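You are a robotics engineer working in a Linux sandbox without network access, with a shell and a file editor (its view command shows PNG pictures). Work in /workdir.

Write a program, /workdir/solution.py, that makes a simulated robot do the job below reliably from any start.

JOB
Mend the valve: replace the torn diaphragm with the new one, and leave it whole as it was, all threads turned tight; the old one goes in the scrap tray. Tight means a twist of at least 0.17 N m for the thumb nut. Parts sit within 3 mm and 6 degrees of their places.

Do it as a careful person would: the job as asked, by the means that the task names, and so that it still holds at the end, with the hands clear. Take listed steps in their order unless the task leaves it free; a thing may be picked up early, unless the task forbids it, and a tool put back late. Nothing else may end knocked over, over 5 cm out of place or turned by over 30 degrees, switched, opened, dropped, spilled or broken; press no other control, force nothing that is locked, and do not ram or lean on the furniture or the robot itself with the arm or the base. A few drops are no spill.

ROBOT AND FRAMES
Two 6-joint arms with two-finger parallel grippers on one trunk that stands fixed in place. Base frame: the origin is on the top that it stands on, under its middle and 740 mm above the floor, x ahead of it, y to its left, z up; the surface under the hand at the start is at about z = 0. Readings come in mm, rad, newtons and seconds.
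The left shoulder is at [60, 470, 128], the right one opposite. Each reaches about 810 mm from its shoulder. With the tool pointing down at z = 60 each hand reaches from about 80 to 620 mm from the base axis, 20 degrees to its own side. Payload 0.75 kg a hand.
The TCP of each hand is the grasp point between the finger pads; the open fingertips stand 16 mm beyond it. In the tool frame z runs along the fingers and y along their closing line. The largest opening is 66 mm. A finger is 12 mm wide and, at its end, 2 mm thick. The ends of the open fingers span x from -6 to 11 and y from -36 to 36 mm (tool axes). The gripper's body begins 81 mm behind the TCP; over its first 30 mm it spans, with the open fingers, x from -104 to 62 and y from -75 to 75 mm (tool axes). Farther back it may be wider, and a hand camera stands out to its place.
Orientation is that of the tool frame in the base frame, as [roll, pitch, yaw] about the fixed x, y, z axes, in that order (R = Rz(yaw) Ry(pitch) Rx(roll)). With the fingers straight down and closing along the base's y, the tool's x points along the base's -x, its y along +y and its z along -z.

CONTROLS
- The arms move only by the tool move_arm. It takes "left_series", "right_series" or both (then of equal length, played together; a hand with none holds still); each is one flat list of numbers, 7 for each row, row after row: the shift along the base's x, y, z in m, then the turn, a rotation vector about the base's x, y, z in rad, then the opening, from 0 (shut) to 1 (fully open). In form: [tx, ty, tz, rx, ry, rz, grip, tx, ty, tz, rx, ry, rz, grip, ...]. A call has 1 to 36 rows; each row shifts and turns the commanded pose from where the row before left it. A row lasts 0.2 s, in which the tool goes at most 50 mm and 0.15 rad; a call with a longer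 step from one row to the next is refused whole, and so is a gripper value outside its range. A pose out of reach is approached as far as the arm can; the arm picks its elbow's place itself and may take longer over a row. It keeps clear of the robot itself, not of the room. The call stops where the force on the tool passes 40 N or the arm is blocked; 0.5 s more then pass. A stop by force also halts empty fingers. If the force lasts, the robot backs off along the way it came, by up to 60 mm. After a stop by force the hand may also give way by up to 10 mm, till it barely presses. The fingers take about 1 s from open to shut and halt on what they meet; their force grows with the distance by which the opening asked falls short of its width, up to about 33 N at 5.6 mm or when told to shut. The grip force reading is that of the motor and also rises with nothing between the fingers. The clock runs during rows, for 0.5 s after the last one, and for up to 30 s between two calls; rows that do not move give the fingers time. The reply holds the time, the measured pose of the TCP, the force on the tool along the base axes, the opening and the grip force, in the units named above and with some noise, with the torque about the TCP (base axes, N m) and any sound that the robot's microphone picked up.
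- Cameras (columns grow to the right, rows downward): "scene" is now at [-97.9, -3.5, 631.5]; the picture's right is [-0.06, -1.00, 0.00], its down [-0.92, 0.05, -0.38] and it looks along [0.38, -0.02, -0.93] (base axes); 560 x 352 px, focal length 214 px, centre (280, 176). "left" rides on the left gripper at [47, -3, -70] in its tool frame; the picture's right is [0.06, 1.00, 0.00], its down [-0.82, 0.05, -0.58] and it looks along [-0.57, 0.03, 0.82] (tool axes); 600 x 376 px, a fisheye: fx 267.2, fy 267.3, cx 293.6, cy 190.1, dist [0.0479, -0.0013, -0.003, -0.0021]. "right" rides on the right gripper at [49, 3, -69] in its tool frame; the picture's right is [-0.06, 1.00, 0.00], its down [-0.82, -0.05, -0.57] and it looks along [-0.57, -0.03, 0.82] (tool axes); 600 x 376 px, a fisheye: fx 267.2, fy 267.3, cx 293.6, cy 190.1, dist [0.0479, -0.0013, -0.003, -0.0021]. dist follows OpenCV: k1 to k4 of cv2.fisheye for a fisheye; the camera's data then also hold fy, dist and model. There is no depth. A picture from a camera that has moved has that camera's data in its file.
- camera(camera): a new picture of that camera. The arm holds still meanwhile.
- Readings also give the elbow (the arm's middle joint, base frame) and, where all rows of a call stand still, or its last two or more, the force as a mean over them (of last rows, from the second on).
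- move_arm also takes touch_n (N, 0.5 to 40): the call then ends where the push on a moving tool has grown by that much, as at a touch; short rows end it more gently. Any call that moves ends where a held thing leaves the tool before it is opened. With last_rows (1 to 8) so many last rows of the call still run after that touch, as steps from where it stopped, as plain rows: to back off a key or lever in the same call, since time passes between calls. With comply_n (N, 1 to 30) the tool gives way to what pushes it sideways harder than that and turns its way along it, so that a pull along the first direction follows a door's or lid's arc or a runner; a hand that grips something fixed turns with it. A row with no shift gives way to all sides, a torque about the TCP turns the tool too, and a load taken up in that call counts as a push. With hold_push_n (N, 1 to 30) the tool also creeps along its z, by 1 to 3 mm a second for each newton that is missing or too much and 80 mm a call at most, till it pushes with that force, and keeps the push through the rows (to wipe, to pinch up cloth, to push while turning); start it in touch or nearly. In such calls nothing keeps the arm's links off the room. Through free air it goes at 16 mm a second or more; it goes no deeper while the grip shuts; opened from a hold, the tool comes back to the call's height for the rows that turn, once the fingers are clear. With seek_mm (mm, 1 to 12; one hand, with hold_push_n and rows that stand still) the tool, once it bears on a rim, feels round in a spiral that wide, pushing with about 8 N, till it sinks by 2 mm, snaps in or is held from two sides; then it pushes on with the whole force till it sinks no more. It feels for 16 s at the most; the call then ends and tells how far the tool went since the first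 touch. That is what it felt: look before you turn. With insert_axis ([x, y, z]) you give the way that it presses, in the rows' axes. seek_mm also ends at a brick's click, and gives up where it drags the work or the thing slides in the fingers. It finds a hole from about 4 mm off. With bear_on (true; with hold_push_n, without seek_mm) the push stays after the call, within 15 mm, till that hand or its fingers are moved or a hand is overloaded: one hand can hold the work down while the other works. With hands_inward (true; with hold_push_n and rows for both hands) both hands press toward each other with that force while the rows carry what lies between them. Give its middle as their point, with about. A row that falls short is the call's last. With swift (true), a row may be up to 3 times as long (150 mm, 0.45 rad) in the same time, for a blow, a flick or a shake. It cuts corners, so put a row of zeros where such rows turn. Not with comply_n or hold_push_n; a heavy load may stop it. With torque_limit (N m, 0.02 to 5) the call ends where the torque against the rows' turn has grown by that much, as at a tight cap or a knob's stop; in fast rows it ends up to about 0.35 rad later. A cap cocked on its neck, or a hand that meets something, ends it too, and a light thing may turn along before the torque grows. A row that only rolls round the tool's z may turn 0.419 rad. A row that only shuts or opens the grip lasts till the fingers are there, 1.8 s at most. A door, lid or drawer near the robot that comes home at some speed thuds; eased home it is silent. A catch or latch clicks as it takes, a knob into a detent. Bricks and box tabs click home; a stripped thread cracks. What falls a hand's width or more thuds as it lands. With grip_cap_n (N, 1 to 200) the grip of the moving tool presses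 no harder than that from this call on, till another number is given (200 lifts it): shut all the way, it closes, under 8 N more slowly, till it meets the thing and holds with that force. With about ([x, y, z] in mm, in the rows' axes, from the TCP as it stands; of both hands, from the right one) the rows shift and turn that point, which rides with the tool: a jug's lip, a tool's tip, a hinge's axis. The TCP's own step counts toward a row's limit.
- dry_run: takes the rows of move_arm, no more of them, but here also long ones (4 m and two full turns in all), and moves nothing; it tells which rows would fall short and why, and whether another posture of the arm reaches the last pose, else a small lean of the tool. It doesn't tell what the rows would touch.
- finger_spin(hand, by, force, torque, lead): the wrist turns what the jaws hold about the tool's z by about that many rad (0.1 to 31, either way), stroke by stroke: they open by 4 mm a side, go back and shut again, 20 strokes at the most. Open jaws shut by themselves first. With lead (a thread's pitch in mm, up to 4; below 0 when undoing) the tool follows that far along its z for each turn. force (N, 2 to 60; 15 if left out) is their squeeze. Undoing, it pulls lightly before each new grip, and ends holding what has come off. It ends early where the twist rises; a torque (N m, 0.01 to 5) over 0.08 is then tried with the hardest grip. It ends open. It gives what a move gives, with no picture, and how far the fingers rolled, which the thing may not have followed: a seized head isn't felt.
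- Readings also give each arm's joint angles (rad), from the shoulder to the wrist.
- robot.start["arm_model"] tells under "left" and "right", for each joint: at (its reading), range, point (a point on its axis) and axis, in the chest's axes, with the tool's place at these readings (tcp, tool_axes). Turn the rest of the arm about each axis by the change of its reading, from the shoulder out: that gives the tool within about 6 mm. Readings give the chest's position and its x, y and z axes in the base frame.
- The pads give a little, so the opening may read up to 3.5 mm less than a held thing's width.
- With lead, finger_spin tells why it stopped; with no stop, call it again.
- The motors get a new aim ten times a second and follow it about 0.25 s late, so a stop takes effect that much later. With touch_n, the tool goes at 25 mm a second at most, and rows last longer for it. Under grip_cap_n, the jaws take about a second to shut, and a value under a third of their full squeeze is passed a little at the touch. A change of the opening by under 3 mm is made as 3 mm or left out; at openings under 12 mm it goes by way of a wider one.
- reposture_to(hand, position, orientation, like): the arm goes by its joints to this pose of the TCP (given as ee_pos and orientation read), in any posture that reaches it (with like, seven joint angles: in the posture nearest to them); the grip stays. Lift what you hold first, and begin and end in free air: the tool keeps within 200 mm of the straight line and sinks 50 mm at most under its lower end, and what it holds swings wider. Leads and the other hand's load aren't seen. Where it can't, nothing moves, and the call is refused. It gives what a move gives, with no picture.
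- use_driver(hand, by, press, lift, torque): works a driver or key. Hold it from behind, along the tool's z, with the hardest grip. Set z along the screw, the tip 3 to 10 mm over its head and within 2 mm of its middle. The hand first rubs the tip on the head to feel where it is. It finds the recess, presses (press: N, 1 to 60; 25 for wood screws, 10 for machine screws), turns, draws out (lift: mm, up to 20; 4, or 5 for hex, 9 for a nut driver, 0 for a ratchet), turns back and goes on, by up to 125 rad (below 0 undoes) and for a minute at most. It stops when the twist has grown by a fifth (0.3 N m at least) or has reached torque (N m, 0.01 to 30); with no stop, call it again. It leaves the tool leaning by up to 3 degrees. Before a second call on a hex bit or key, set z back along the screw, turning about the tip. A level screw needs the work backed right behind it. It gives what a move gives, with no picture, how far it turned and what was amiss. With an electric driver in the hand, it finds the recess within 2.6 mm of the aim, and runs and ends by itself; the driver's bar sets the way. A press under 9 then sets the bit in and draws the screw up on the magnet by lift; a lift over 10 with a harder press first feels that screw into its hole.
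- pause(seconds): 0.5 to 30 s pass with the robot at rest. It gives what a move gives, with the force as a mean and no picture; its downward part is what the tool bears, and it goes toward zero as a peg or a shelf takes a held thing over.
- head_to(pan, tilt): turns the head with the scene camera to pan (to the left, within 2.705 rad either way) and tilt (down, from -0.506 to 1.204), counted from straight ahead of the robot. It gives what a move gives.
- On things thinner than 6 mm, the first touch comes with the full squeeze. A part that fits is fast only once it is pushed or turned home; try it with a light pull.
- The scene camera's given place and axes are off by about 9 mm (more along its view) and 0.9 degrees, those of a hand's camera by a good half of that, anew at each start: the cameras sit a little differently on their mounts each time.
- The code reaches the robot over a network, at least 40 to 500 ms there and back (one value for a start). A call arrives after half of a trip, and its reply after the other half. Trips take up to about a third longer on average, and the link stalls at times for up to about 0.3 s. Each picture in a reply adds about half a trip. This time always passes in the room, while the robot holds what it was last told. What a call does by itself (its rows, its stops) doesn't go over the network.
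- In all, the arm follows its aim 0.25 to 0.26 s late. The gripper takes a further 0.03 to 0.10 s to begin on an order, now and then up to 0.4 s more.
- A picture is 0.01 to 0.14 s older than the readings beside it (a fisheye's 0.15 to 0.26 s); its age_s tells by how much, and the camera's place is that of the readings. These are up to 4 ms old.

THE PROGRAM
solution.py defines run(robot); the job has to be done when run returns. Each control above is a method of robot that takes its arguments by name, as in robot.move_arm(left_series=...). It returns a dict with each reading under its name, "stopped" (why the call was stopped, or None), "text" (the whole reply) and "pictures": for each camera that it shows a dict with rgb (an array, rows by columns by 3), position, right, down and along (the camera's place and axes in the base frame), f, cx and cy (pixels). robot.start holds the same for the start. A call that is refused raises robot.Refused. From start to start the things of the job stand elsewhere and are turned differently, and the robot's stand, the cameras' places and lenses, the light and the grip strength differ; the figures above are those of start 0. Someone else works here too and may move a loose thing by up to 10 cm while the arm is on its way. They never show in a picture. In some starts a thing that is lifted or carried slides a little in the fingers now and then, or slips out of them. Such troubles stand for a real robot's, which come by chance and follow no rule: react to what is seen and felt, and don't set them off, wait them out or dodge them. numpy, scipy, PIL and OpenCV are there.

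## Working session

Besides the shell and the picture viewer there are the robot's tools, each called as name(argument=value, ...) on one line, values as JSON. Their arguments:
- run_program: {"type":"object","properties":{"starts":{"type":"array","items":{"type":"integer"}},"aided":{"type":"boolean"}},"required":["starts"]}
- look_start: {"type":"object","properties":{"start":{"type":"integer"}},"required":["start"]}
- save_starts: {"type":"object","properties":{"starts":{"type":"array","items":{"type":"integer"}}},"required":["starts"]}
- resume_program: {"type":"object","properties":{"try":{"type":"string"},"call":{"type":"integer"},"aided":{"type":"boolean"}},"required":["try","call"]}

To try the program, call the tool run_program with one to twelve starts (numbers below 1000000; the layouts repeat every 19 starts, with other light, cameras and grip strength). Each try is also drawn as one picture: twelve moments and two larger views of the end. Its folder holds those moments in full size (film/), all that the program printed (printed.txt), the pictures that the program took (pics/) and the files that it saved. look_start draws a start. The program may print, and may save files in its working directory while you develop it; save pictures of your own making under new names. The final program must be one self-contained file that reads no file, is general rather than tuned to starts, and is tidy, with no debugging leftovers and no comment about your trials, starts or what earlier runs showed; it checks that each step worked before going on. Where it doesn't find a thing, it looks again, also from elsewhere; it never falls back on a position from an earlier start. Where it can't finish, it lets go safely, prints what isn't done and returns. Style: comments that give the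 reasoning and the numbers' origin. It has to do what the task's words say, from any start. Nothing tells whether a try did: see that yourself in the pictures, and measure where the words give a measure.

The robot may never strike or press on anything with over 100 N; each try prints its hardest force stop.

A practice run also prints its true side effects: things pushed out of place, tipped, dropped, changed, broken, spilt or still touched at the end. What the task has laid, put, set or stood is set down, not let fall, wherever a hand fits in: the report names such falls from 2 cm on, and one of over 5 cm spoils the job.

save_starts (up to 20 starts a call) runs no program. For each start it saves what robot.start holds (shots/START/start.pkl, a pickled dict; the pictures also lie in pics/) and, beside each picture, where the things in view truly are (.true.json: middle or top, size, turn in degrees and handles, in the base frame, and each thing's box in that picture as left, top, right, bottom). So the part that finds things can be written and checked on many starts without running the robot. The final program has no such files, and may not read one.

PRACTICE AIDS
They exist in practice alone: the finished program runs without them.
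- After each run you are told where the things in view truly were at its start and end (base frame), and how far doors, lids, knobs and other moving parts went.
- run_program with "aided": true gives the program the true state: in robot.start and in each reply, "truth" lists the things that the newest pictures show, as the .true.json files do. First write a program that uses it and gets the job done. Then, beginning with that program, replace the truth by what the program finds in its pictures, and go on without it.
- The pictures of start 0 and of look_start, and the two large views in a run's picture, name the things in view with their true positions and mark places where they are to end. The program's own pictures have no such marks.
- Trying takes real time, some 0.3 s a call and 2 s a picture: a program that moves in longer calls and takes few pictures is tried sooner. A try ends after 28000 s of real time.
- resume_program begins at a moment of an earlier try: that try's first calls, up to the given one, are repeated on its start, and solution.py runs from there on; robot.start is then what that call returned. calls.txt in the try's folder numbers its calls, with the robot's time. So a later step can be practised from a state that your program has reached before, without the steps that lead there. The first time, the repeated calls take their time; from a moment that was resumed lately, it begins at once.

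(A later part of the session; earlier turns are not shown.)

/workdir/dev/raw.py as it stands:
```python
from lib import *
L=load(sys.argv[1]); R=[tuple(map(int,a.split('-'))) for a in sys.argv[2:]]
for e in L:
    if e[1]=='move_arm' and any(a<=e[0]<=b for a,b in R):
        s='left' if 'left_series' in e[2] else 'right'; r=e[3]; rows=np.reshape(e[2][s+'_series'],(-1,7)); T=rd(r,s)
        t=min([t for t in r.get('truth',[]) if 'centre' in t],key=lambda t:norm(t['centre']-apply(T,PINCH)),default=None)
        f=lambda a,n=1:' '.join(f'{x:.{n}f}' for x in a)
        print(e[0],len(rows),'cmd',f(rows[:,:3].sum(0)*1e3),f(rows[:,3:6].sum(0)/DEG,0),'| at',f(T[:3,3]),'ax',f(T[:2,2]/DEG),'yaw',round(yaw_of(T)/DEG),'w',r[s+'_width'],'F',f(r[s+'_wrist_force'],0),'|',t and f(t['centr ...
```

```bash
cd /workdir/dev; cat src/30_shapes.py; cat lib.py resume.py tr.sh dr.py
```

```text
# ----------------------------------------------------------------- shapes
# Sizes in mm, measured by fitting these outlines to hand camera pictures from several sides.

STUDS = [(42.0, 42.0), (-42.0, -42.0), (42.0, -42.0), (-42.0, 42.0)]  # crosswise, as a flange is done up
BODY_TOP = 70.0
NUT_SEAT = 78.0
STUD_TOP = 91.0
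TIPS = 16.0  # the fingertips stand this far beyond the TCP
WIDEST = 66.0
SIDES = np.array([(1, 0, 0), (0, 1, 0), (-1, 0, 0), (0, -1, 0)])


def finger_outline(opening):
    """Three straight edges of each finger in the tool frame: its end, its far side and its back."""
    rows = []
    for way in (1, -1):
        def at(x, out, z):
            return x, way * (opening / 2 + out), z
        rows += [line(at(6.5, 0.07, 16.2), at(-0.5, -0.04, 15.9), (0, way, 0), LIGHT, 8),
                 line(at(-2.0, 0.15, 13.9), at(-23.0, 6.1, -44.5), (0, way, 0), LIGHT, 24),
                 line(at(9.0, 3.3, 13.15), at(15.3, 16.7, -17.65), (-1, -way, 0), LIGHT, 20)]
    return np.vstack(rows)


@functools.lru_cache(maxsize=None)
def finger_solids(opening):
    blade = [(-1.3, 0, 16), (8.3, 0, 16), (-1.3, 2, 16), (8.4, 2, 16), (-28, 7.5, -58), (35, 7.5, -58),
             (-10, 21, -27), (17, 21, -27), (-28, 34, -58), (30, 34, -58)]
    knuckle = list(itertools.product((15, 34), (6, 36), (-62, -36)))
    return [Solid([(x, way * (opening / 2 + out), z) for x, out, z in corners])
            for way in (1, -1) for corners in (blade, knuckle)]


def square(eye, half, foot, top, colour, fades=1, corner=6):
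    """The silhouette of a square slab: the lower edge of the sides that show, else the upper one."""
    rows = []
    if eye[2] < foot:
        foot, top = top, foot
    for out in SIDES:
        middle = half * out + (0, 0, foot if eye @ out > half else top)
        along = (half - corner) * np.cross(out, (0, 0, 1))
        rows.append(line(middle - along, middle + along, fades * out, colour, 20))
    return np.vstack(rows)


# A shape's origin is the middle of its foot. period is the turn after which it looks the same (0 if
# it is round), and middle the height about which its colour lies. The pads take it grip_height above
# its foot, where it has this width. rests are the tilts, in degrees, at which it can lie on a level top.

class Nut:
    name, colour, period, middle, rests = "thumb nut", YELLOW, 0, 10.0, (0, 47, 90, 180)
    radius, height, grip_height, width = 12.4, 15.0, 10.0, 23.0
    solids = [drum(radius, 5, height), drum(7, 0, 5)]

    @staticmethod
    def outline(eye):
        # Brass on brass shows no edge, so each part's border counts only where the other is not behind it.
        head, collar = silhouette(eye, 12.4, 5, 15, YELLOW, 48), silhouette(eye, 7, 0, 5, YELLOW, 24)
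        rows = [own[np.isinf(other.entry(eye, 2 * own[:, :3] - eye, 0.5))]
                for own, other in zip((collar, head), Nut.solids)]
        if abs(eye[2] - 10) > 0.4 * norm(eye[:2]):
            rows.append(ring(eye, (0, 0, 15 if eye[2] > 10 else 0), 3.0, YELLOW, fades=-1, count=14))
        return np.vstack(rows)


class Bonnet:
    name, colour, period, middle, rests = "bonnet", GREEN, 90 * DEG, 8.0, (0, 121)
    radius, height, grip_height, width = 76.0, 72.0, 50.0, 29.5
    solids = [block((-54, 54), (-54, 54), (0, 8)), drum(24, 8, 34), drum(15, 34, height)]

    @staticmethod
    def outline(eye):
        return np.vstack([square(eye, 54, 0.3, 7.8, GREEN), ring(eye, (0, 0, 45.4), 15, YELLOW, "near"),
                          ring(eye, (0, 0, 60.4), 15, YELLOW, "near", -1)])


class Spring:
    name, colour, period, middle, rests = "spring", STRIPED, 0, 13.0, (0, 90)
    radius, height, grip_height, width = 11.0, 26.0, 14.0, 20.0
    solids = [drum(10.7, 0.5, 25.5)]

    @staticmethod
    def outline(eye):
        return silhouette(eye, 10.7, 0.8, 25.2, STRIPED)


class NewDiaphragm:
    name, colour, period, middle, rests = "new diaphragm", BLUE, 0, 3.0, (0, 140, 180)
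    radius, height, grip_height, width = 29.0, 24.0, 13.0, 14.0
    solids = [drum(radius, 0, 6), drum(7, 6, height)]

    @classmethod
    def outline(cls, eye):
        face, back = (6, 2) if eye[2] > 3 else (0, 4)
        return np.vstack([ring(eye, (0, 0, face), 28.65, cls.colour, "far", count=60),
                          ring(eye, (0, 0, back), 28.65, cls.colour, "front", count=60),
                          ring(eye, (0, 0, 6), 7, cls.colour, "front", -1, 24),
                          ring(eye, (0, 0, 24), 7, LIGHT, "far", count=24)])


class TornDiaphragm(NewDiaphragm):
    name, colour = "torn diaphragm", BROWN


class Tray:
    name, colour, period = "scrap tray", RED, 90 * DEG
    radius, height, floor = 85.0, 22.0, 4.0
    solids = [Solid(apply(upright(0, 0, 0, k * period), block((54, 60), (-60, 60), (0, 22)).corners))
              for k, period in enumerate([period] * 4)]

    @staticmethod
    def outline(eye):
        return square(eye, 59.8, 0, 22, RED, corner=12)


class Leaflet:
    """An A3 sheet on an easel; its origin is the middle of the sheet's foot, and it leans toward x."""

    name, colour = "leaflet", PAPER
    solids = [Solid([(x, y, z) for x, z in ((0, 0), (135, 265), (138, 0)) for y in (-210, 210)]),
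              block((0, 193), (-210, 210), (0, 3))]
    # Points on the lower part of the sheet: on bare paper, and on its two large drawings.
    blank = [(135 * k, y, 265 * k) for k in (0.06, 0.38) for y in (-170, -130, -90, -50, -20, 70, 160)]
    drawings = [(135 * k, y, 265 * k) for k in (0.2, 0.27) for y in (-145, -125, -105, 15, 30, 45)]

    @staticmethod
    def outline(eye):
        return np.vstack([line((0, -205, 0), (0, 205, 0), (-1, 0, 0), PAPER, 40)]
                         + [line((0, 210 * way, 0), (68, 210 * way, 133), (0, way, 0), PAPER, 20) for way in (1, -1)])


class Body:
    """The valve's body, its pipes (along y) and the board that they are screwed to."""

    pipes = block((-28, 28), (-134, 134), (11, 62))
    solids = [block((-54, 54), (-54, 54), (58, BODY_TOP)), pipes, block((-50, 50), (-130, 130), (0, 11)),
              *(drum(2.9, BODY_TOP, STUD_TOP, x, y) for x, y in STUDS)]

    @staticmethod
    def outline(eye):
        rows = [square(eye, 54, 57.8, 69.7, LIGHT, -1)]
        for out in SIDES:
            middle, along = (50, 130, 0) * out, (45, 120, 0) * np.cross(out, (0, 0, 1))
            # Where the board's side shows, its upper and lower edge can't be told apart.
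            if (eye - middle) @ out < 8:
                rows.append(line(middle - along + (0, 0, 11), middle + along + (0, 0, 11), out, WOOD, 24))
        for x, y in STUDS:
            rows += [flanks(eye, x, y, 2.9, 72, 85, LIGHT, count=8),
                     ring(eye, (x, y, STUD_TOP), 2.2, LIGHT, "far", count=16),
                     ring(eye, (x, y, BODY_TOP), 2.9, LIGHT, "near", count=16)]
        return np.vstack(rows)


class Stand:
    """The robot's own fixed parts: the arms' feet, and the camera's mast, which leans back."""

    solids = [drum(47, 0, 68), drum(32, 68, 124),
              Solid([(x + dx, y, z) for x, z in ((0, 124), (-150, 500)) for dx in (-18, 18) for y in (-16, 16)]),
              *(solid for y in (470, -470) for solid in (drum(108, 0, 18, 60, y), drum(75, 18, 150, 60, y),
                                                         block((-150, 0), (y - 55, y + 55), (0, 60))))]


class Assembly:
    """Several shapes, each at its place in a common frame."""

    def __init__(self, members):
        self.members = members
        self.solids = [Solid(apply(place, solid.corners)) for shape, place in members for solid in shape.solids]

    def outline(self, eye):
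        rows = []
        for shape, place in self.members:
            own = shape.outline(apply(inv(place), eye))
            turn = place[:3, :3].T
            rows.append(np.c_[apply(place, own[:, :3]), own[:, 3:6] @ turn, own[:, 6:9] @ turn, own[:, 9]])
        return np.vstack(rows)


class Valve(Assembly):
    name, colour, period, radius = "valve", GREEN, 180 * DEG, 76.0

    def __init__(self):
        super().__init__([(Body, np.eye(4)), (Bonnet, upright(0, 0, BODY_TOP))]
                         + [(Nut, upright(x, y, NUT_SEAT)) for x, y in STUDS])


def sightings(view, shape, level, spread=(10, 10, 3, 0.005, 0.005, 0.1)):
    """Every place where the shape stands on the bench, with its share of fitting edges, best first.

    level is about the height at which its colour shows. The leaflet's drawings have the same colours,
    but not the size and the perspective that the real things would have there.
    """
    found = []
    for blob in blobs(view.classes[shape.colour] > 0.5, 10)[:12]:
        middle = view.on_level(blob.mean(0), level)
        if norm(middle) < 700:
            yaws = np.arange(0, shape.period + DEG, 6 * DEG)
            guess = search(view, shape, upright(*middle[:2]), min(24, shape.radius), yaws)
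            found.append(fit([view], shape, guess, spread, (8, 6, 4, 3, 2)))
    return best_first(found)


def leaflet_sightings(view):
    """The same for the leaflet: any straight border of paper may be its foot, from either corner on."""
    def paper(place, points):
        pixels = view.pixels(apply(place, points))
        return (sample(view.classes, np.array([PAPER]), pixels[None])[0] * view.inside(pixels)).mean()

    found = []
    for border in cv2.findContours((view.classes[PAPER] > 0.5).astype(np.uint8), cv2.RETR_LIST,
                                   cv2.CHAIN_APPROX_SIMPLE)[-2]:
        corners = view.on_level(cv2.approxPolyDP(border, 2, True)[:, 0], 0)
        for a, b in zip(corners, np.roll(corners, 1, 0)):
            if 70 < norm(b - a) < 480 and norm(a) < 750:
                yaw = np.arctan2(a[0] - b[0], b[1] - a[1])
                for end, way in ((a, 1), (b, -1)):
                    guess = upright(*end, yaw) @ pose((0, 210 * way, 0))
                    place, share = fit([view], Leaflet, guess, (30, 30, 10, 0.02, 0.02, 0.1), (10, 8, 6, 4, 3))
                    share *= len(visible_outline(view, Leaflet, place)) / len(Leaflet.outline(None))
                    found.append((place, share * (paper(place, Leaflet.blank) - paper(place, Leaflet.drawings))))
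    return best_first(found)


def best_of(found, least_share):
    return found[0][0] if found and found[0][1] > least_share else None


def mount_from_fingers(shots, given):
    """The camera's true pose in the tool frame, from pictures of the fingers at known openings."""
    steps = np.arange(-16, 16.1, 2)
    shifts = np.array(list(itertools.product(steps, repeat=3)))
    score = 0
    for opening, view in shots:
        outline = finger_outline(opening)
        _, normals = in_picture(view, outline, inv(given))
        trials = view.project(apply(inv(given), outline[:, None, :3] - shifts))
        score = score + contrast(view, outline, trials, normals, 3) + contrast(view, outline, trials, normals, 6)
    twist = np.r_[shifts[score.argmax()], 0, 0, 0]
    sightings = [(view, finger_outline(opening), lambda t: inv(moved(given, t))) for opening, view in shots]
    for reach in (8, 5, 3, 2):
        twist, share = refine(sightings, twist, np.array([5, 5, 5, 0.01, 0.01, 0.01]), reach)
    return moved(given, twist), share


import glob,pickle,json,sys
for _f in sorted(glob.glob('/workdir/dev/src/*.py')): exec(compile(open(_f).read(),_f,'exec'))
np.set_printoptions(precision=2,suppress=True,linewidth=220)
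def rd(r,side): return pose(r[side+'_ee_pos'],Rotation.from_euler('xyz',r[side+'_orientation']).as_rotvec())
def dg(t): return np.r_[t[:3],t[3:]/DEG]
def load(run):
    import os
    d=sorted(glob.glob(f'/workdir/runs/{run}*'))[0] if not os.path.isdir(f'/workdir/runs/{run}') else f'/workdir/runs/{run}'
    f=open(d+'/log.pkl','rb'); L=[]
    while True:
        try: L.append(pickle.load(f))
        except Exception: return L
        if isinstance(L[-1][-1],dict):
            for p in (L[-1][-1].get('pictures') or {}).values():
                if p['rgb'].ndim<3: p['rgb']=cv2.imdecode(p['rgb'],1)[...,::-1]
def TRACE(*a): pass
def br(x,g=0.7): return (255*(x/255.)**g).astype(np.uint8)
def grid(ims,cols,out='/workdir/m.png'):
    ims=list(ims)
    while len(ims)%cols: ims.append(ims[0]*0)
    cv2.imwrite(out,np.vstack([np.hstack(ims[i:i+cols]) for i in range(0,len(ims),cols)])[...,::-1])
def dimfit(VS,make,g0,free=True,reaches=(4,3,2)):
    """make(g)->shape in world frame. linearised fit of dimensions and view poses"""
    names=list(g0); g=np.array([g0[n] for n in names],float); N=len(VS); K=len(g)
    for reach in reaches:
        sh=make(dict(zip(names,g))); alts=[make(dict(zip(names,g+1e-3*e))) for e in np.eye(K)]; Js=[];Es=[]
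        for k,v in enumerate(VS):
            M=inv(v.pose); eye=v.pose[:3,3]; o=sh.outline(eye); seen=v.clear(apply(M,o[:,:3]))
            for s in sh.solids: seen&=np.isinf(s.entry(eye,o[:,:3],-.4))
            f,px,n=find_edges(v,o[seen],M,reach); idx=np.flatnonzero(seen)[f]
            r=lambda MM,oo:((v.project(apply(MM,oo[idx,:3]))-px)*n).sum(1)
            e=r(M,o); J=np.zeros((len(e),K+6*N))
            for j,a in enumerate(alts):
                oo=a.outline(eye)
                if len(oo)==len(o): J[:,j]=(r(M,oo)-e)*1e3
            if free:
                for j in range(6): J[:,K+6*k+j]=(r(M@moved(np.eye(4),np.eye(6)[j]*1e-5),o)-e)*1e5
            Js.append(J);Es.append(e)
        J=np.vstack(Js);e=np.concatenate(Es);x=np.zeros(J.shape[1])
        for sc in (2,1,.5,.35,.35,.35):
            W=J.T/(1+((e+J@x)/sc)**2); x=-np.linalg.solve(W@J+1e-2*np.eye(len(x)),W@e)
        g+=x[:K]
        for k,v in enumerate(VS): v.pose=inv(inv(v.pose)@moved(np.eye(4),x[K+6*k:K+6*k+6]))
    print(dict(zip(names,g.round(2).tolist())),np.median(abs(e+J@x))); return dict(zip(names,g))
def draw(v,rgb,items,k=2,crop=None,rot=True):
    im=cv2.resize(br(rgb),None,fx=k,fy=k,interpolation=cv2.INTER_CUBIC)
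    for shape,place in items:
        o=visible_outline(v,shape,place)
        if not len(o): continue
        M=inv(v.pose)@place; f,px,n=find_edges(v,o,M,2); p=v.project(apply(M,o[:,:3])); good=np.zeros(len(o),bool); good[f]=abs(((p[f]-px)*n).sum(1))<.9
        for a,b in zip(p,good): cv2.circle(im,tuple(int(x) for x in np.round((a+.5)*k-.5)),1,(0,255,255) if b else (255,0,255),-1)
    if rot: im=im[::-1,::-1]
    if crop: im=im[int(crop[1]*k):int(crop[3]*k),int(crop[0]*k):int(crop[2]*k)]
    return np.ascontiguousarray(im)
def KEEP(*a): pass
def TRUE(*a): return ''
def views(run,lo=0,hi=10**9):
    """hand views with pose: list of (call, View, rgb, things, truth)"""
    L=load(run); out=[]; last=None
    for e in L:
        if e[1]=='camera' and e[2]['camera']!='scene': last=e
        if e[1]=='view' and lo<=e[0]<=hi:
            d=last[3]['pictures'][last[2]['camera']]; v=View(d); v.pose=e[2]; v.mount=e[3]; v.width=e[4]
            v.fingers=v.hiding=[(inv(e[3]),s) for s in finger_solids(round(e[4]))]
            out.append((e[0],v,d['rgb'],e[5],last[3].get('truth')))
    return out
def show(run,calls,names=None,k=2,crop=None,cols=3):
    ims=[]
    for n,v,rgb,th,tr in views(run):
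        if n in calls: ims.append(draw(v,rgb,[(globals()[s],p) for s,p in th if names and s in names],k,crop))
    grid(ims,cols)
def offline(run,step):
    """a Job in the state at the beginning of a step, with no robot"""
    L=load(run); S=[e for e in L if e[1]=='state' and e[2]==step][0][3]
    class R: start=L[0][3]
    src=open('/workdir/dev/dbg.py').read(); exec(src[src.index('def thaw'):src.index('RESUME=')],globals())
    job=Job(R); thaw(job,S); return job
def why(job,arm,tool,opening,ignored=(),under=12):
    own=[('hand%d'%i,s) for i,s in enumerate(HAND)]+[('fing%d'%i,s) for i,s in enumerate(finger_solids(round(opening)))]; out=[]
    for t in job.things+[None]:
        if t in ignored: continue
        for k,o in enumerate(t.shape.solids if t else [TOP]):
            th=t.place if t else np.eye(4)
            for n,s in own:
                g=max(o.gap(apply(inv(th)@tool,s.corners)),s.gap(apply(inv(tool)@th,o.corners)))
                if g<under: out.append((t.shape.__name__ if t else 'top',k,n,int(g)))
    return out
def at_call(run,step,call):
    job=offline(run,step); V=views(run,0,call)
    for t,(s,p) in zip(job.things,V[-1][3]): t.place=p
    return job,V
def wire(v,rgb,items,k=1):
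    im=cv2.resize(br(rgb,.55),None,fx=k,fy=k,interpolation=cv2.INTER_CUBIC)
    for solids,place in items:
        for s in solids:
            P=apply(place,s.corners)
            for a in v.pixels(P): cv2.circle(im,tuple(int(x) for x in np.clip(a*k,-999,9999)),2,(0,255,255),-1)
    return np.ascontiguousarray(im[::-1,::-1] if v.dist is not None else im)
# resume.py run step -> writes res.py, prints the call number
from lib import *
import base64,zlib
L=load(sys.argv[1]); e=[e for e in L if e[1]=='state' and e[2]==int(sys.argv[2])][0]
open('/workdir/dev/res.py','w').write('RESUME=%r\n'%base64.b64encode(zlib.compress(pickle.dumps((e[2],e[0],e[3])))).decode()); print('call',e[0])
#!/bin/bash
# tr.sh run pattern [from-call to-call]
f=$(ls -d /workdir/runs/$1* | head -1)/trace.txt; [ -d /workdir/runs/$1 ] && f=/workdir/runs/$1/trace.txt
awk -v a=${3:-0} -v b=${4:-999999} '/^\[[0-9]+ /{n=substr($1,2)+0} n>=a&&n<=b' $f | grep -E -- "$2" | sed 's/  */ /g; s/np.float64//g; s/array//g; s/\[ /[/g; s/ \]/]/g' | cut -c1-${W:-190}
# dr.py RUNPREFIX: drop episodes
import sys,glob,re
for d in sorted(sum((glob.glob(f'/workdir/runs/{p}*') for p in sys.argv[1:]),[])):
    print(d[14:],end=''); last=''
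    for l in open(d+'/trace.txt'):
        l=re.sub(r'np.float64|array|\.(?=[ \]])','',l.strip()); l=re.sub(r' +',' ',l).replace('[ ','['); m=re.match(r'\[(\d+) \d+s\] (.*)',l)
        if not m: continue
        n,t=m[1],m[2]; o=None
        if 'slipped out' in t and 'TROUBLE' in t: o=f'\n {n} DROP '+t.split()[2]+src; src=''
        elif t.startswith('INDUCED'): src=' '+str([int(float(x)) for x in t[t.index('[')+1:-1].split()]).replace(' ','')
        elif t.startswith('valve'): src=''
        elif t.startswith('examine'): o='|x'+t[t.index(']')+2:].replace('(','').replace(')','').replace(' ','')
        elif t.startswith('is '):
            k=re.search(r'TRUE \[(.*?)\].*tilt (\d+) mine \[(.*?)\]',t)
            o='FOUND'+(f' true t{k[2]} @{k[1]} err {max(abs(float(a)-float(b)) for a,b in zip(k[1].split(),k[3].split())):.0f}' if k else '?')
        elif 'TROUBLE' in t: o=f'!{n} '+t[8:50]
        elif 'GAVE UP' in t or 'Error' in t: o='GAVEUP'
        elif t.startswith('=== STEP'): src=''
        if o:
            if o.startswith('\n'): c=0
            c=globals().get('c',0)+1
            if c<12 or o=='GAVEUP': print(o,end=' ')
    print()
```

```bash
cd /workdir/dev; cat src/20_vision.py
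```

```text
# ----------------------------------------------------------------- seeing

YELLOW, GREEN, BLUE, RED, WOOD, PAPER, LIGHT, STRIPED, BROWN = range(9)


def ramp(value, low, high):
    return np.clip((value - low) / (high - low), 0, 1)


class View:
    """A picture, its lens, and the pose that its camera is believed to have."""

    def __init__(self, data):
        self.pose = frame(data["position"], np.array([data["right"], data["down"], data["along"]]).T)
        self.focal = np.array([data["f"], data.get("fy", data["f"])])
        self.centre = np.array([data["cx"], data["cy"]])
        self.dist = data.get("dist")
        self.size = np.array(data["rgb"].shape[1::-1])
        self.fingers, self.hiding = [], []  # (pose in the camera's frame, solid) of what is in the way

        # The grey bench fills much of every picture, so it is the white balance: it becomes 1, 1, 1.
        rgb = data["rgb"].astype(np.float32)
        sample = cv2.blur(rgb, (5, 5))[::4, ::4].reshape(-1, 3) + 1
        if self.dist is not None:
            sample = sample[:len(sample) // 2]
        grey = sample[(sample.min(1) > 0.7 * sample.max(1))
                      & (sample.mean(1) > 0.5 * np.percentile(sample.mean(1), 90))]
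        rgb /= np.median(grey if len(grey) else sample, axis=0)

        # Plain colour differences place an edge without bias ...
        r, g, b = cv2.split(rgb)
        self.shades = [r + 0.3 * g - 1.3 * b, 2 * g - 1.3 * r - 0.7 * b, b - r, (r - g) / (r + 0.1), r - b,
                       np.maximum(r, 0.7), (r + g + b) / 3]
        # ... and ratios, which shadows leave alone, tell what a pixel belongs to (0 to 1). Yellowness
        # and redness are 0.40 and 0.13 on brass, 0.25 and 0.22 on wood, 0.09 and 0.05 on the paper.
        r, g, b = cv2.split(cv2.GaussianBlur(rgb, (0, 0), 0.8))
        most = np.maximum(np.maximum(r, g), b) + 0.1
        yellowness, redness = (np.minimum(r, g) - b) / most, (r - np.maximum(g, b)) / most
        brass = ramp(yellowness - abs(redness), 0.1, 0.2)
        self.classes = [brass,
                        ramp((g - np.maximum(r, b)) / most, 0.06, 0.18),
                        ramp((b - np.maximum(r, g)) / most, 0.15, 0.3),
                        ramp(redness, 0.3, 0.45),
                        ramp(np.minimum(yellowness, redness), 0.07, 0.12) * (1 - brass),
                        ramp((r - b) / most, 0.04, 0.08) * ramp(redness, 0.14, 0.1) * ramp(r, 0.95, 1.1),
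                        ramp((r + g + b) / 3, 0.25, 0.8)]
        # Bright steel is as grey as the bench. Its narrow streaks tell it, where a plain edge has none.
        light, disc = (r + g + b) / 3, cv2.getStructuringElement(cv2.MORPH_ELLIPSE, (9, 9))
        streaks = cv2.morphologyEx(light, cv2.MORPH_CLOSE, disc) - cv2.morphologyEx(light, cv2.MORPH_OPEN, disc)
        steel = ramp(streaks - np.median(streaks), 0.04, 0.12) * (1 - np.max(self.classes[:WOOD], axis=0))
        # Old rubber has the hue of wood, and has to stand out against the red tray as well.
        self.shades += [steel, 4 * np.clip(np.minimum(yellowness, redness), 0, 0.2)]
        self.classes += [steel, self.classes[WOOD]]
        self.bare = (abs(r - b) + abs(r - g) < 0.2 * most) & (g > 0.5) & (self.classes[PAPER] < 0.5)

    def bend(self, angle):
        return np.polyval(np.r_[self.dist[::-1], 1], angle ** 2)

    def project(self, points):
        """Points in the camera's frame to pixels."""
        if self.dist is None:
            return points[..., :2] / np.maximum(points[..., 2:], 1) * self.focal + self.centre
        radius = np.hypot(points[..., :1], points[..., 1:2]) + 1e-9
        angle = np.arctan2(radius, points[..., 2:])
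        return points[..., :2] / radius * angle * self.bend(np.minimum(angle, 1.3)) * self.focal + self.centre

    def pixels(self, points):
        return self.project(apply(inv(self.pose), points))

    def on_level(self, pixels, z):
        """Where the rays through these pixels meet the height z."""
        flat = (np.asarray(pixels, float) - self.centre) / self.focal
        radius = norm(flat, axis=-1, keepdims=True) + 1e-9
        angle = np.arctan(radius)
        if self.dist is not None:
            for _ in range(6):
                angle = radius / self.bend(angle)
        rays = np.concatenate([flat / radius * np.sin(angle), np.cos(angle)], -1) @ self.pose[:3, :3].T
        return self.pose[:3, 3] + rays * (z - self.pose[2, 3]) / np.minimum(rays[..., 2:], -0.01)

    def inside(self, pixels, border=4):
        within = ((pixels > border) & (pixels < self.size - 1 - border)).all(-1)
        if self.dist is not None:  # the fisheye's circle ends 1.17 focal lengths out
            within &= norm((pixels - self.centre) / self.focal, axis=-1) < 1.12
        return within

    def clear(self, points):
        """Which points of the camera's frame lie in the picture and not behind the hand or its load."""
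        seen = self.inside(self.project(points))
        for place, solid in self.hiding:
            back = inv(place)
            seen &= np.isinf(solid.entry(back[:3, 3], apply(back, points), 1.0))
        return seen


def blobs(mask, least):
    """The pixels of each patch in a mask, largest first."""
    count, labels, stats, _ = cv2.connectedComponentsWithStats(mask.astype(np.uint8))
    order = sorted(range(1, count), key=lambda i: -stats[i, cv2.CC_STAT_AREA])
    return [np.argwhere(labels == i)[:, ::-1] for i in order if stats[i, cv2.CC_STAT_AREA] >= least]


def sample(layers, colours, pixels):
    """For each edge point (row), the layer of its colour at several pixels (columns)."""
    out = np.zeros(pixels.shape[:2], np.float32)
    for colour in np.unique(colours):
        rows = colours == colour
        out[rows] = cv2.remap(layers[int(colour)], pixels[rows].astype(np.float32), None,
                              cv2.INTER_LINEAR, borderMode=cv2.BORDER_REPLICATE)
    return out


# An outline is an array with one row for each edge point: its place, the edge's direction,
# the direction in which its colour fades, and that colour.

def ring(eye, centre, radius, colour, side="all", fades=1, count=36):
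    """A level circle; side picks the part that faces the eye (front; near, if squarely) or faces away."""
    angles = np.arange(count) * 2 * np.pi / count
    out = np.c_[np.cos(angles), np.sin(angles), np.zeros(count)]
    points = centre + radius * out
    facing = ((eye - points) * out).sum(1) / norm(eye - points, axis=1)
    keep = {"all": facing < 2, "near": facing > 0.25, "front": facing > 0, "far": facing < 0}[side]
    return np.c_[points, np.cross((0, 0, 1), out), fades * out, np.full(count, colour)][keep]


def line(a, b, fades, colour, count):
    a, b = np.array(a, float), np.array(b, float)
    points = a + (b - a) * (np.arange(count)[:, None] + 0.5) / count
    return np.c_[points, np.tile(np.r_[(b - a) / norm(b - a), fades, colour], (count, 1))]


def flanks(eye, x, y, radius, foot, top, colour, fades=1, count=5):
    """The two sides of an upright cylinder's silhouette."""
    away = np.hypot(eye[0] - x, eye[1] - y)
    if away < 1.3 * radius:
        return np.zeros((0, 10))
    rows = []
    for way in (1, -1):
        angle = np.arctan2(eye[1] - y, eye[0] - x) + way * np.arccos(radius / away)
        out = np.array([np.cos(angle), np.sin(angle), 0])
        rows.append(line((x, y, foot) + radius * out, (x, y, top) + radius * out, fades * out, colour, count))
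    return np.vstack(rows)


def silhouette(eye, radius, foot, top, colour, count=36):
    """The border of an upright cylinder, from wherever it is seen."""
    return np.vstack([ring(eye, (0, 0, top), radius, colour, "far" if eye[2] > top else "front", count=count),
                      ring(eye, (0, 0, foot), radius, colour, "far" if eye[2] < foot else "front", count=count),
                      flanks(eye, 0, 0, radius, foot, top, colour, count=int((top - foot) / 3))])


def visible_outline(view, shape, place):
    """The outline points of a shape at this place (base frame) that the view can see."""
    to_camera = inv(view.pose) @ place
    eye = inv(to_camera)[:3, 3]
    outline = shape.outline(eye)
    seen = view.clear(apply(to_camera, outline[:, :3]))
    for solid in shape.solids:  # shrunk a little, or a body would hide its own edges
        seen &= np.isinf(solid.entry(eye, outline[:, :3], -0.4))
    return outline[seen]


def in_picture(view, outline, to_camera):
    """The outline's pixels, and its normals in the picture, pointing where the colour fades."""
    pixels, ahead, aside = (view.project(apply(to_camera, outline[:, :3] + 0.1 * step))
                            for step in (0, outline[:, 3:6], outline[:, 6:9]))
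    normals = (ahead - pixels)[:, ::-1] * (1, -1)
    normals /= norm(normals, axis=1, keepdims=True) + 1e-12
    return pixels, normals * np.sign((normals * (aside - pixels)).sum(1, keepdims=True))


def find_edges(view, outline, to_camera, reach):
    """For each outline point, the steepest fade of its colour within reach pixels along the normal."""
    pixels, normals = in_picture(view, outline, to_camera)
    steps = np.arange(-reach - 1.5, reach + 1.6, 0.5)
    profile = sample(view.shades, outline[:, 9], pixels[:, None] + normals[:, None] * steps[:, None])
    fade = -2 * gaussian_filter1d(profile, 1.4, axis=1, order=1, mode="nearest")
    best = fade[:, 3:-3].argmax(1) + 3
    before, peak, after = (fade[np.arange(len(best)), best + k] for k in (-1, 0, 1))
    found = (peak >= before) & (peak >= after) & (peak > 0.05)  # the grain makes up to 0.04 a pixel
    offset = steps[best] + 0.25 * (before - after) / np.minimum(before - 2 * peak + after, -1e-6)
    return found, (pixels + normals * offset[:, None])[found], normals[found]


def contrast(view, outline, pixels, normals, width):
    """How well the colours change across the outline (-1 to 1), for each column of trial pixels."""
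    step = width * normals[:, None]
    return (sample(view.classes, outline[:, 9], pixels - step)
            - sample(view.classes, outline[:, 9], pixels + step)).mean(0)


def search(view, shape, guess, reach, yaws=(0.0,)):
    """Slide a shape over the level at which it is guessed; give the place where its colours fit best."""
    steps = np.linspace(-reach, reach, 2 * min(12, int(reach)) + 1)
    shifts = np.array([(x, y, 0) for x in steps for y in steps])
    best, best_score = guess, 0.0
    for yaw in yaws:
        place = moved(guess, np.r_[0, 0, 0, 0, 0, yaw])
        outline = visible_outline(view, shape, place)
        if len(outline) < 8:
            continue
        _, normals = in_picture(view, outline, inv(view.pose) @ place)
        trials = view.pixels(apply(place, outline[:, :3])[:, None] + shifts)
        score = contrast(view, outline, trials, normals, 2) + contrast(view, outline, trials, normals, 5)
        if score.max() > best_score:
            best, best_score = pose(shifts[score.argmax()]) @ place, score.max()
    return best


def refine(sightings, twist, spread, reach):
    """Robust Gauss-Newton steps that lay outlines on the edges found near them.

    sightings holds (view, outline, twist -> pose in the camera's frame); spread is how far each
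    entry of the twist is expected to lie from zero. Gives the twist and the share of points that fit.
    """
    edges = [find_edges(view, outline, to_camera(twist), reach) for view, outline, to_camera in sightings]

    def misfit(t):
        return np.concatenate([((view.project(apply(to_camera(t), outline[found, :3])) - pixels) * normals).sum(1)
                               for (view, outline, to_camera), (found, pixels, normals) in zip(sightings, edges)])

    error = misfit(twist)
    slopes = np.array([(misfit(twist + 1e-3 * step) - error) * 1e3 for step in np.diag(spread)]).T
    step = np.zeros(len(twist))
    for scale in np.geomspace(reach / 2, max(0.35, reach / 6), 6):
        # Neighbouring edge points err together, so each counts as if good to 0.7 pixel only.
        weighted = slopes.T / (1 + ((error + slopes @ step) / scale) ** 2) / max(0.7, scale) ** 2
        step = -np.linalg.solve(weighted @ slopes + np.eye(len(twist)), weighted @ error + twist / spread)
    twist = twist + step * spread
    view, outline, to_camera = sightings[0]
    rough = 1.0 if outline[0, 9] == STRIPED else 0.45  # mm by which a coil, or a knurl, departs from its outline
    tolerance = max(0.9, rough * view.focal[0] / norm(to_camera(twist)[:3, 3]))
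    return twist, (abs(misfit(twist)) < tolerance).sum() / sum(len(outline) for _, outline, _ in sightings)


def fit(views, shape, guess, spread, reaches=(6, 4, 3, 2)):
    """The place of a shape near the guess, and the share of its visible outline that is found there."""
    spread = np.array(spread, float)
    twist, share = np.zeros(6), 0.0
    for reach in reaches:
        sightings = [(view, visible_outline(view, shape, moved(guess, twist)),
                      lambda t, back=inv(view.pose): back @ moved(guess, t)) for view in views]
        sightings = [sighting for sighting in sightings if len(sighting[1]) >= 12]
        if not sightings:
            return guess, 0.0
        twist, share = refine(sightings, twist, spread, reach)
    return moved(guess, twist), share


def best_first(fits):
    return sorted(fits, key=lambda place_and_share: -place_and_share[1])
```

```bash
cd /workdir/dev; W=220 ./tr.sh 035_start117 '.' 780 812; python3 raw.py 035_start117 796-806
```

```text
[781 1313s] hold new diaphragm [0.1 0.2 -1.23 1.07 0.8 0.35] 0.9 [3.74 0.2 25.44] TRUE [312 -44 41] yaw 89.0 tilt 1 mine [311.9 -45.2 39.5]
[781 1313s] travel right [95.18 -135.75 115.64] 90.306 heights [60, 60, 136, 136, 116]
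[786 1321s] hold new diaphragm [0.23 -0.1 -0.56 0.75 1.11 0.02] 0.857 [3.97 0.1 24.88] TRUE [90 -135 104] yaw 121.0 tilt 2 mine [89.2 -135.8 104.5]
[791 1327s] settle 4 [-0.28 -0.06 0.21 -0.56 -0.3 0.38]
[791 1327s] settle 0 [-0.28 -0.06 0.21 -0.56 -0.3 0.38]
[791 1327s] lower 0.0 0.0 [95.75 -150.94]
[792 1328s] lower 0.186 -1.1 [95.51 -152.12]
[793 1330s] lower 0.588 -0.1 [95.51 -152.42]
[794 1331s] lower 0.588 0.9 [95.51 -152.42]
[795 1332s] lower 2.477 -0.9 [95.4 -152.61]
[796 1333s] lower 4.166 -0.1 [95.39 -152.7]
[797 1334s] lower 5.975 1.3 [95.31 -152.61]
[798 1336s] lower 7.074 4.2 [95.32 -152.51]
[798 1336s] MOUTH new diaphragm [-0.35 -1.84 1.77 -0.77 0.41 -0.38] TRUE [90 -151 77] yaw 121.0 tilt 3 mine [89.7 -151.7 77.8]
[798 1336s] lower 0.0 0.0 [95.32 -152.51]
[799 1337s] lower 0.277 5.1 [95.22 -152.29]
[800 1338s] lower 0.488 8.4 [95.12 -152.3]
[801 1339s] lower 1.176 11.3 [94.71 -152.2]
[801 1339s] SEAT [-1.02 -1.71 0.62 -1.18 0.51 -0.42] [-0.5 -3.6 15.7] TRUE [90 -151 76] yaw 121.0 tilt 0 mine [89.1 -151.5 76.6]
[802 1340s] reply move_arm {'stopped': 'stopped in row 1 (right hand): the force on the tool passed its limit at 40 N (the readings are from after the stop); the commanded pose is now the measured one'}
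[804 1342s] aim right [0.19 -0.12 0.25 0.22 0.21 0.03] 0.645 110
[804 1342s] measure new diaphragm [0.62 -1.39 -0.26 0.03 0.06 0.] 1.0 [95.22 -155.59 63.74] TRUE [91 -151 76] yaw 121.0 tilt 0 mine [90. -150. 76.]
[804 1342s] === STEP 9 put back the spring cpu 64.026
[804 1342s] carrier right 180.0 385.467
[804 1342s] travel right [199.32 -20.72 56.73] 90.015 heights [124, 124, 57]
[808 1348s] measure spring [0.34 2.02 -0.17 -0.26 0.14 -0.] 0.885 [199.66 -22. -0.44] TRUE [195 -17 13] yaw 111.0 tilt 0 mine [194.7 -19.8 12.7]
[808 1348s] settle 0 [0.81 1.48 0. -0.02 0.12 -0.21]
[809 1351s] settle 0 [0.01 -0.07 -0.55 0. 0.1 -0.26]
[810 1352s] closed spring 19.2 [-0.8 -1.1 1.8] [0.54 1.12 1.75 0.41 0.01 -0.27]
[812 1355s] hold spring [-2.5 -0.46 -0.66 0.43 0.02 0.] 0.852 [0.86 -0.43 27.39] TRUE [194 -20 41] yaw 112.0 tilt 1 mine [193.7 -21.8 38.3]
[812 1355s] travel right [99.07 -140.21 135.4] 74.956 heights [135, 135, 135]
796 2 cmd -0.0 -0.2 -2.0 -0 0 0 | at 94.0 -144.4 92.6 ax 0.7 1.1 yaw 94 w 10.4 F 0 -0 0 | 90 -151 80 121 3
797 2 cmd -0.0 -0.2 -2.0 -0 0 0 | at 93.9 -144.3 90.8 ax 0.8 1.0 yaw 94 w 10.4 F 1 1 2 | 90 -151 78 121 3
798 2 cmd -0.0 -0.2 -2.0 -0 0 0 | at 93.9 -144.2 89.7 ax 0.8 0.9 yaw 94 w 10.4 F 0 0 4 | 90 -151 77 121 3
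799 2 cmd -0.0 -0.2 -2.0 -0 0 0 | at 93.8 -144.0 89.4 ax 0.7 0.7 yaw 94 w 10.4 F 0 -0 10 | 90 -151 77 121 2
800 2 cmd -0.0 -0.2 -2.0 -0 0 -0 | at 93.7 -144.0 89.2 ax 0.7 0.7 yaw 94 w 10.4 F 1 1 13 | 90 -151 77 121 1
801 2 cmd -0.0 -0.2 -2.0 -0 0 -0 | at 93.3 -143.9 88.5 ax 0.7 0.4 yaw 94 w 10.7 F -0 -4 16 | 90 -151 76 121 0
802 2 cmd 0.0 0.0 0.0 0 0 0 | at 93.6 -144.3 84.3 ax 0.6 -0.4 yaw 94 w 17.8 F 1 1 0 | 90 -151 75 121 0
803 6 cmd 0.8 0.7 45.4 0 -0 -1 | at 93.0 -145.4 123.4 ax 0.7 -1.2 yaw 93 w 22.6 F -0 0 -2 | 91 -151 76 121 0
805 7 cmd 105.0 132.9 -7.2 -0 -2 -0 | at 198.2 -11.2 120.1 ax 2.8 -0.6 yaw 93 w 31.4 F -2 -4 -0 | 195 -17 13 111 0
806 5 cmd -3.9 -1.4 -47.3 -0 -0 1 | at 196.3 -11.0 78.1 ax 3.4 0.1 yaw 93 w 31.4 F 1 0 1 | 195 -17 13 111 0
```

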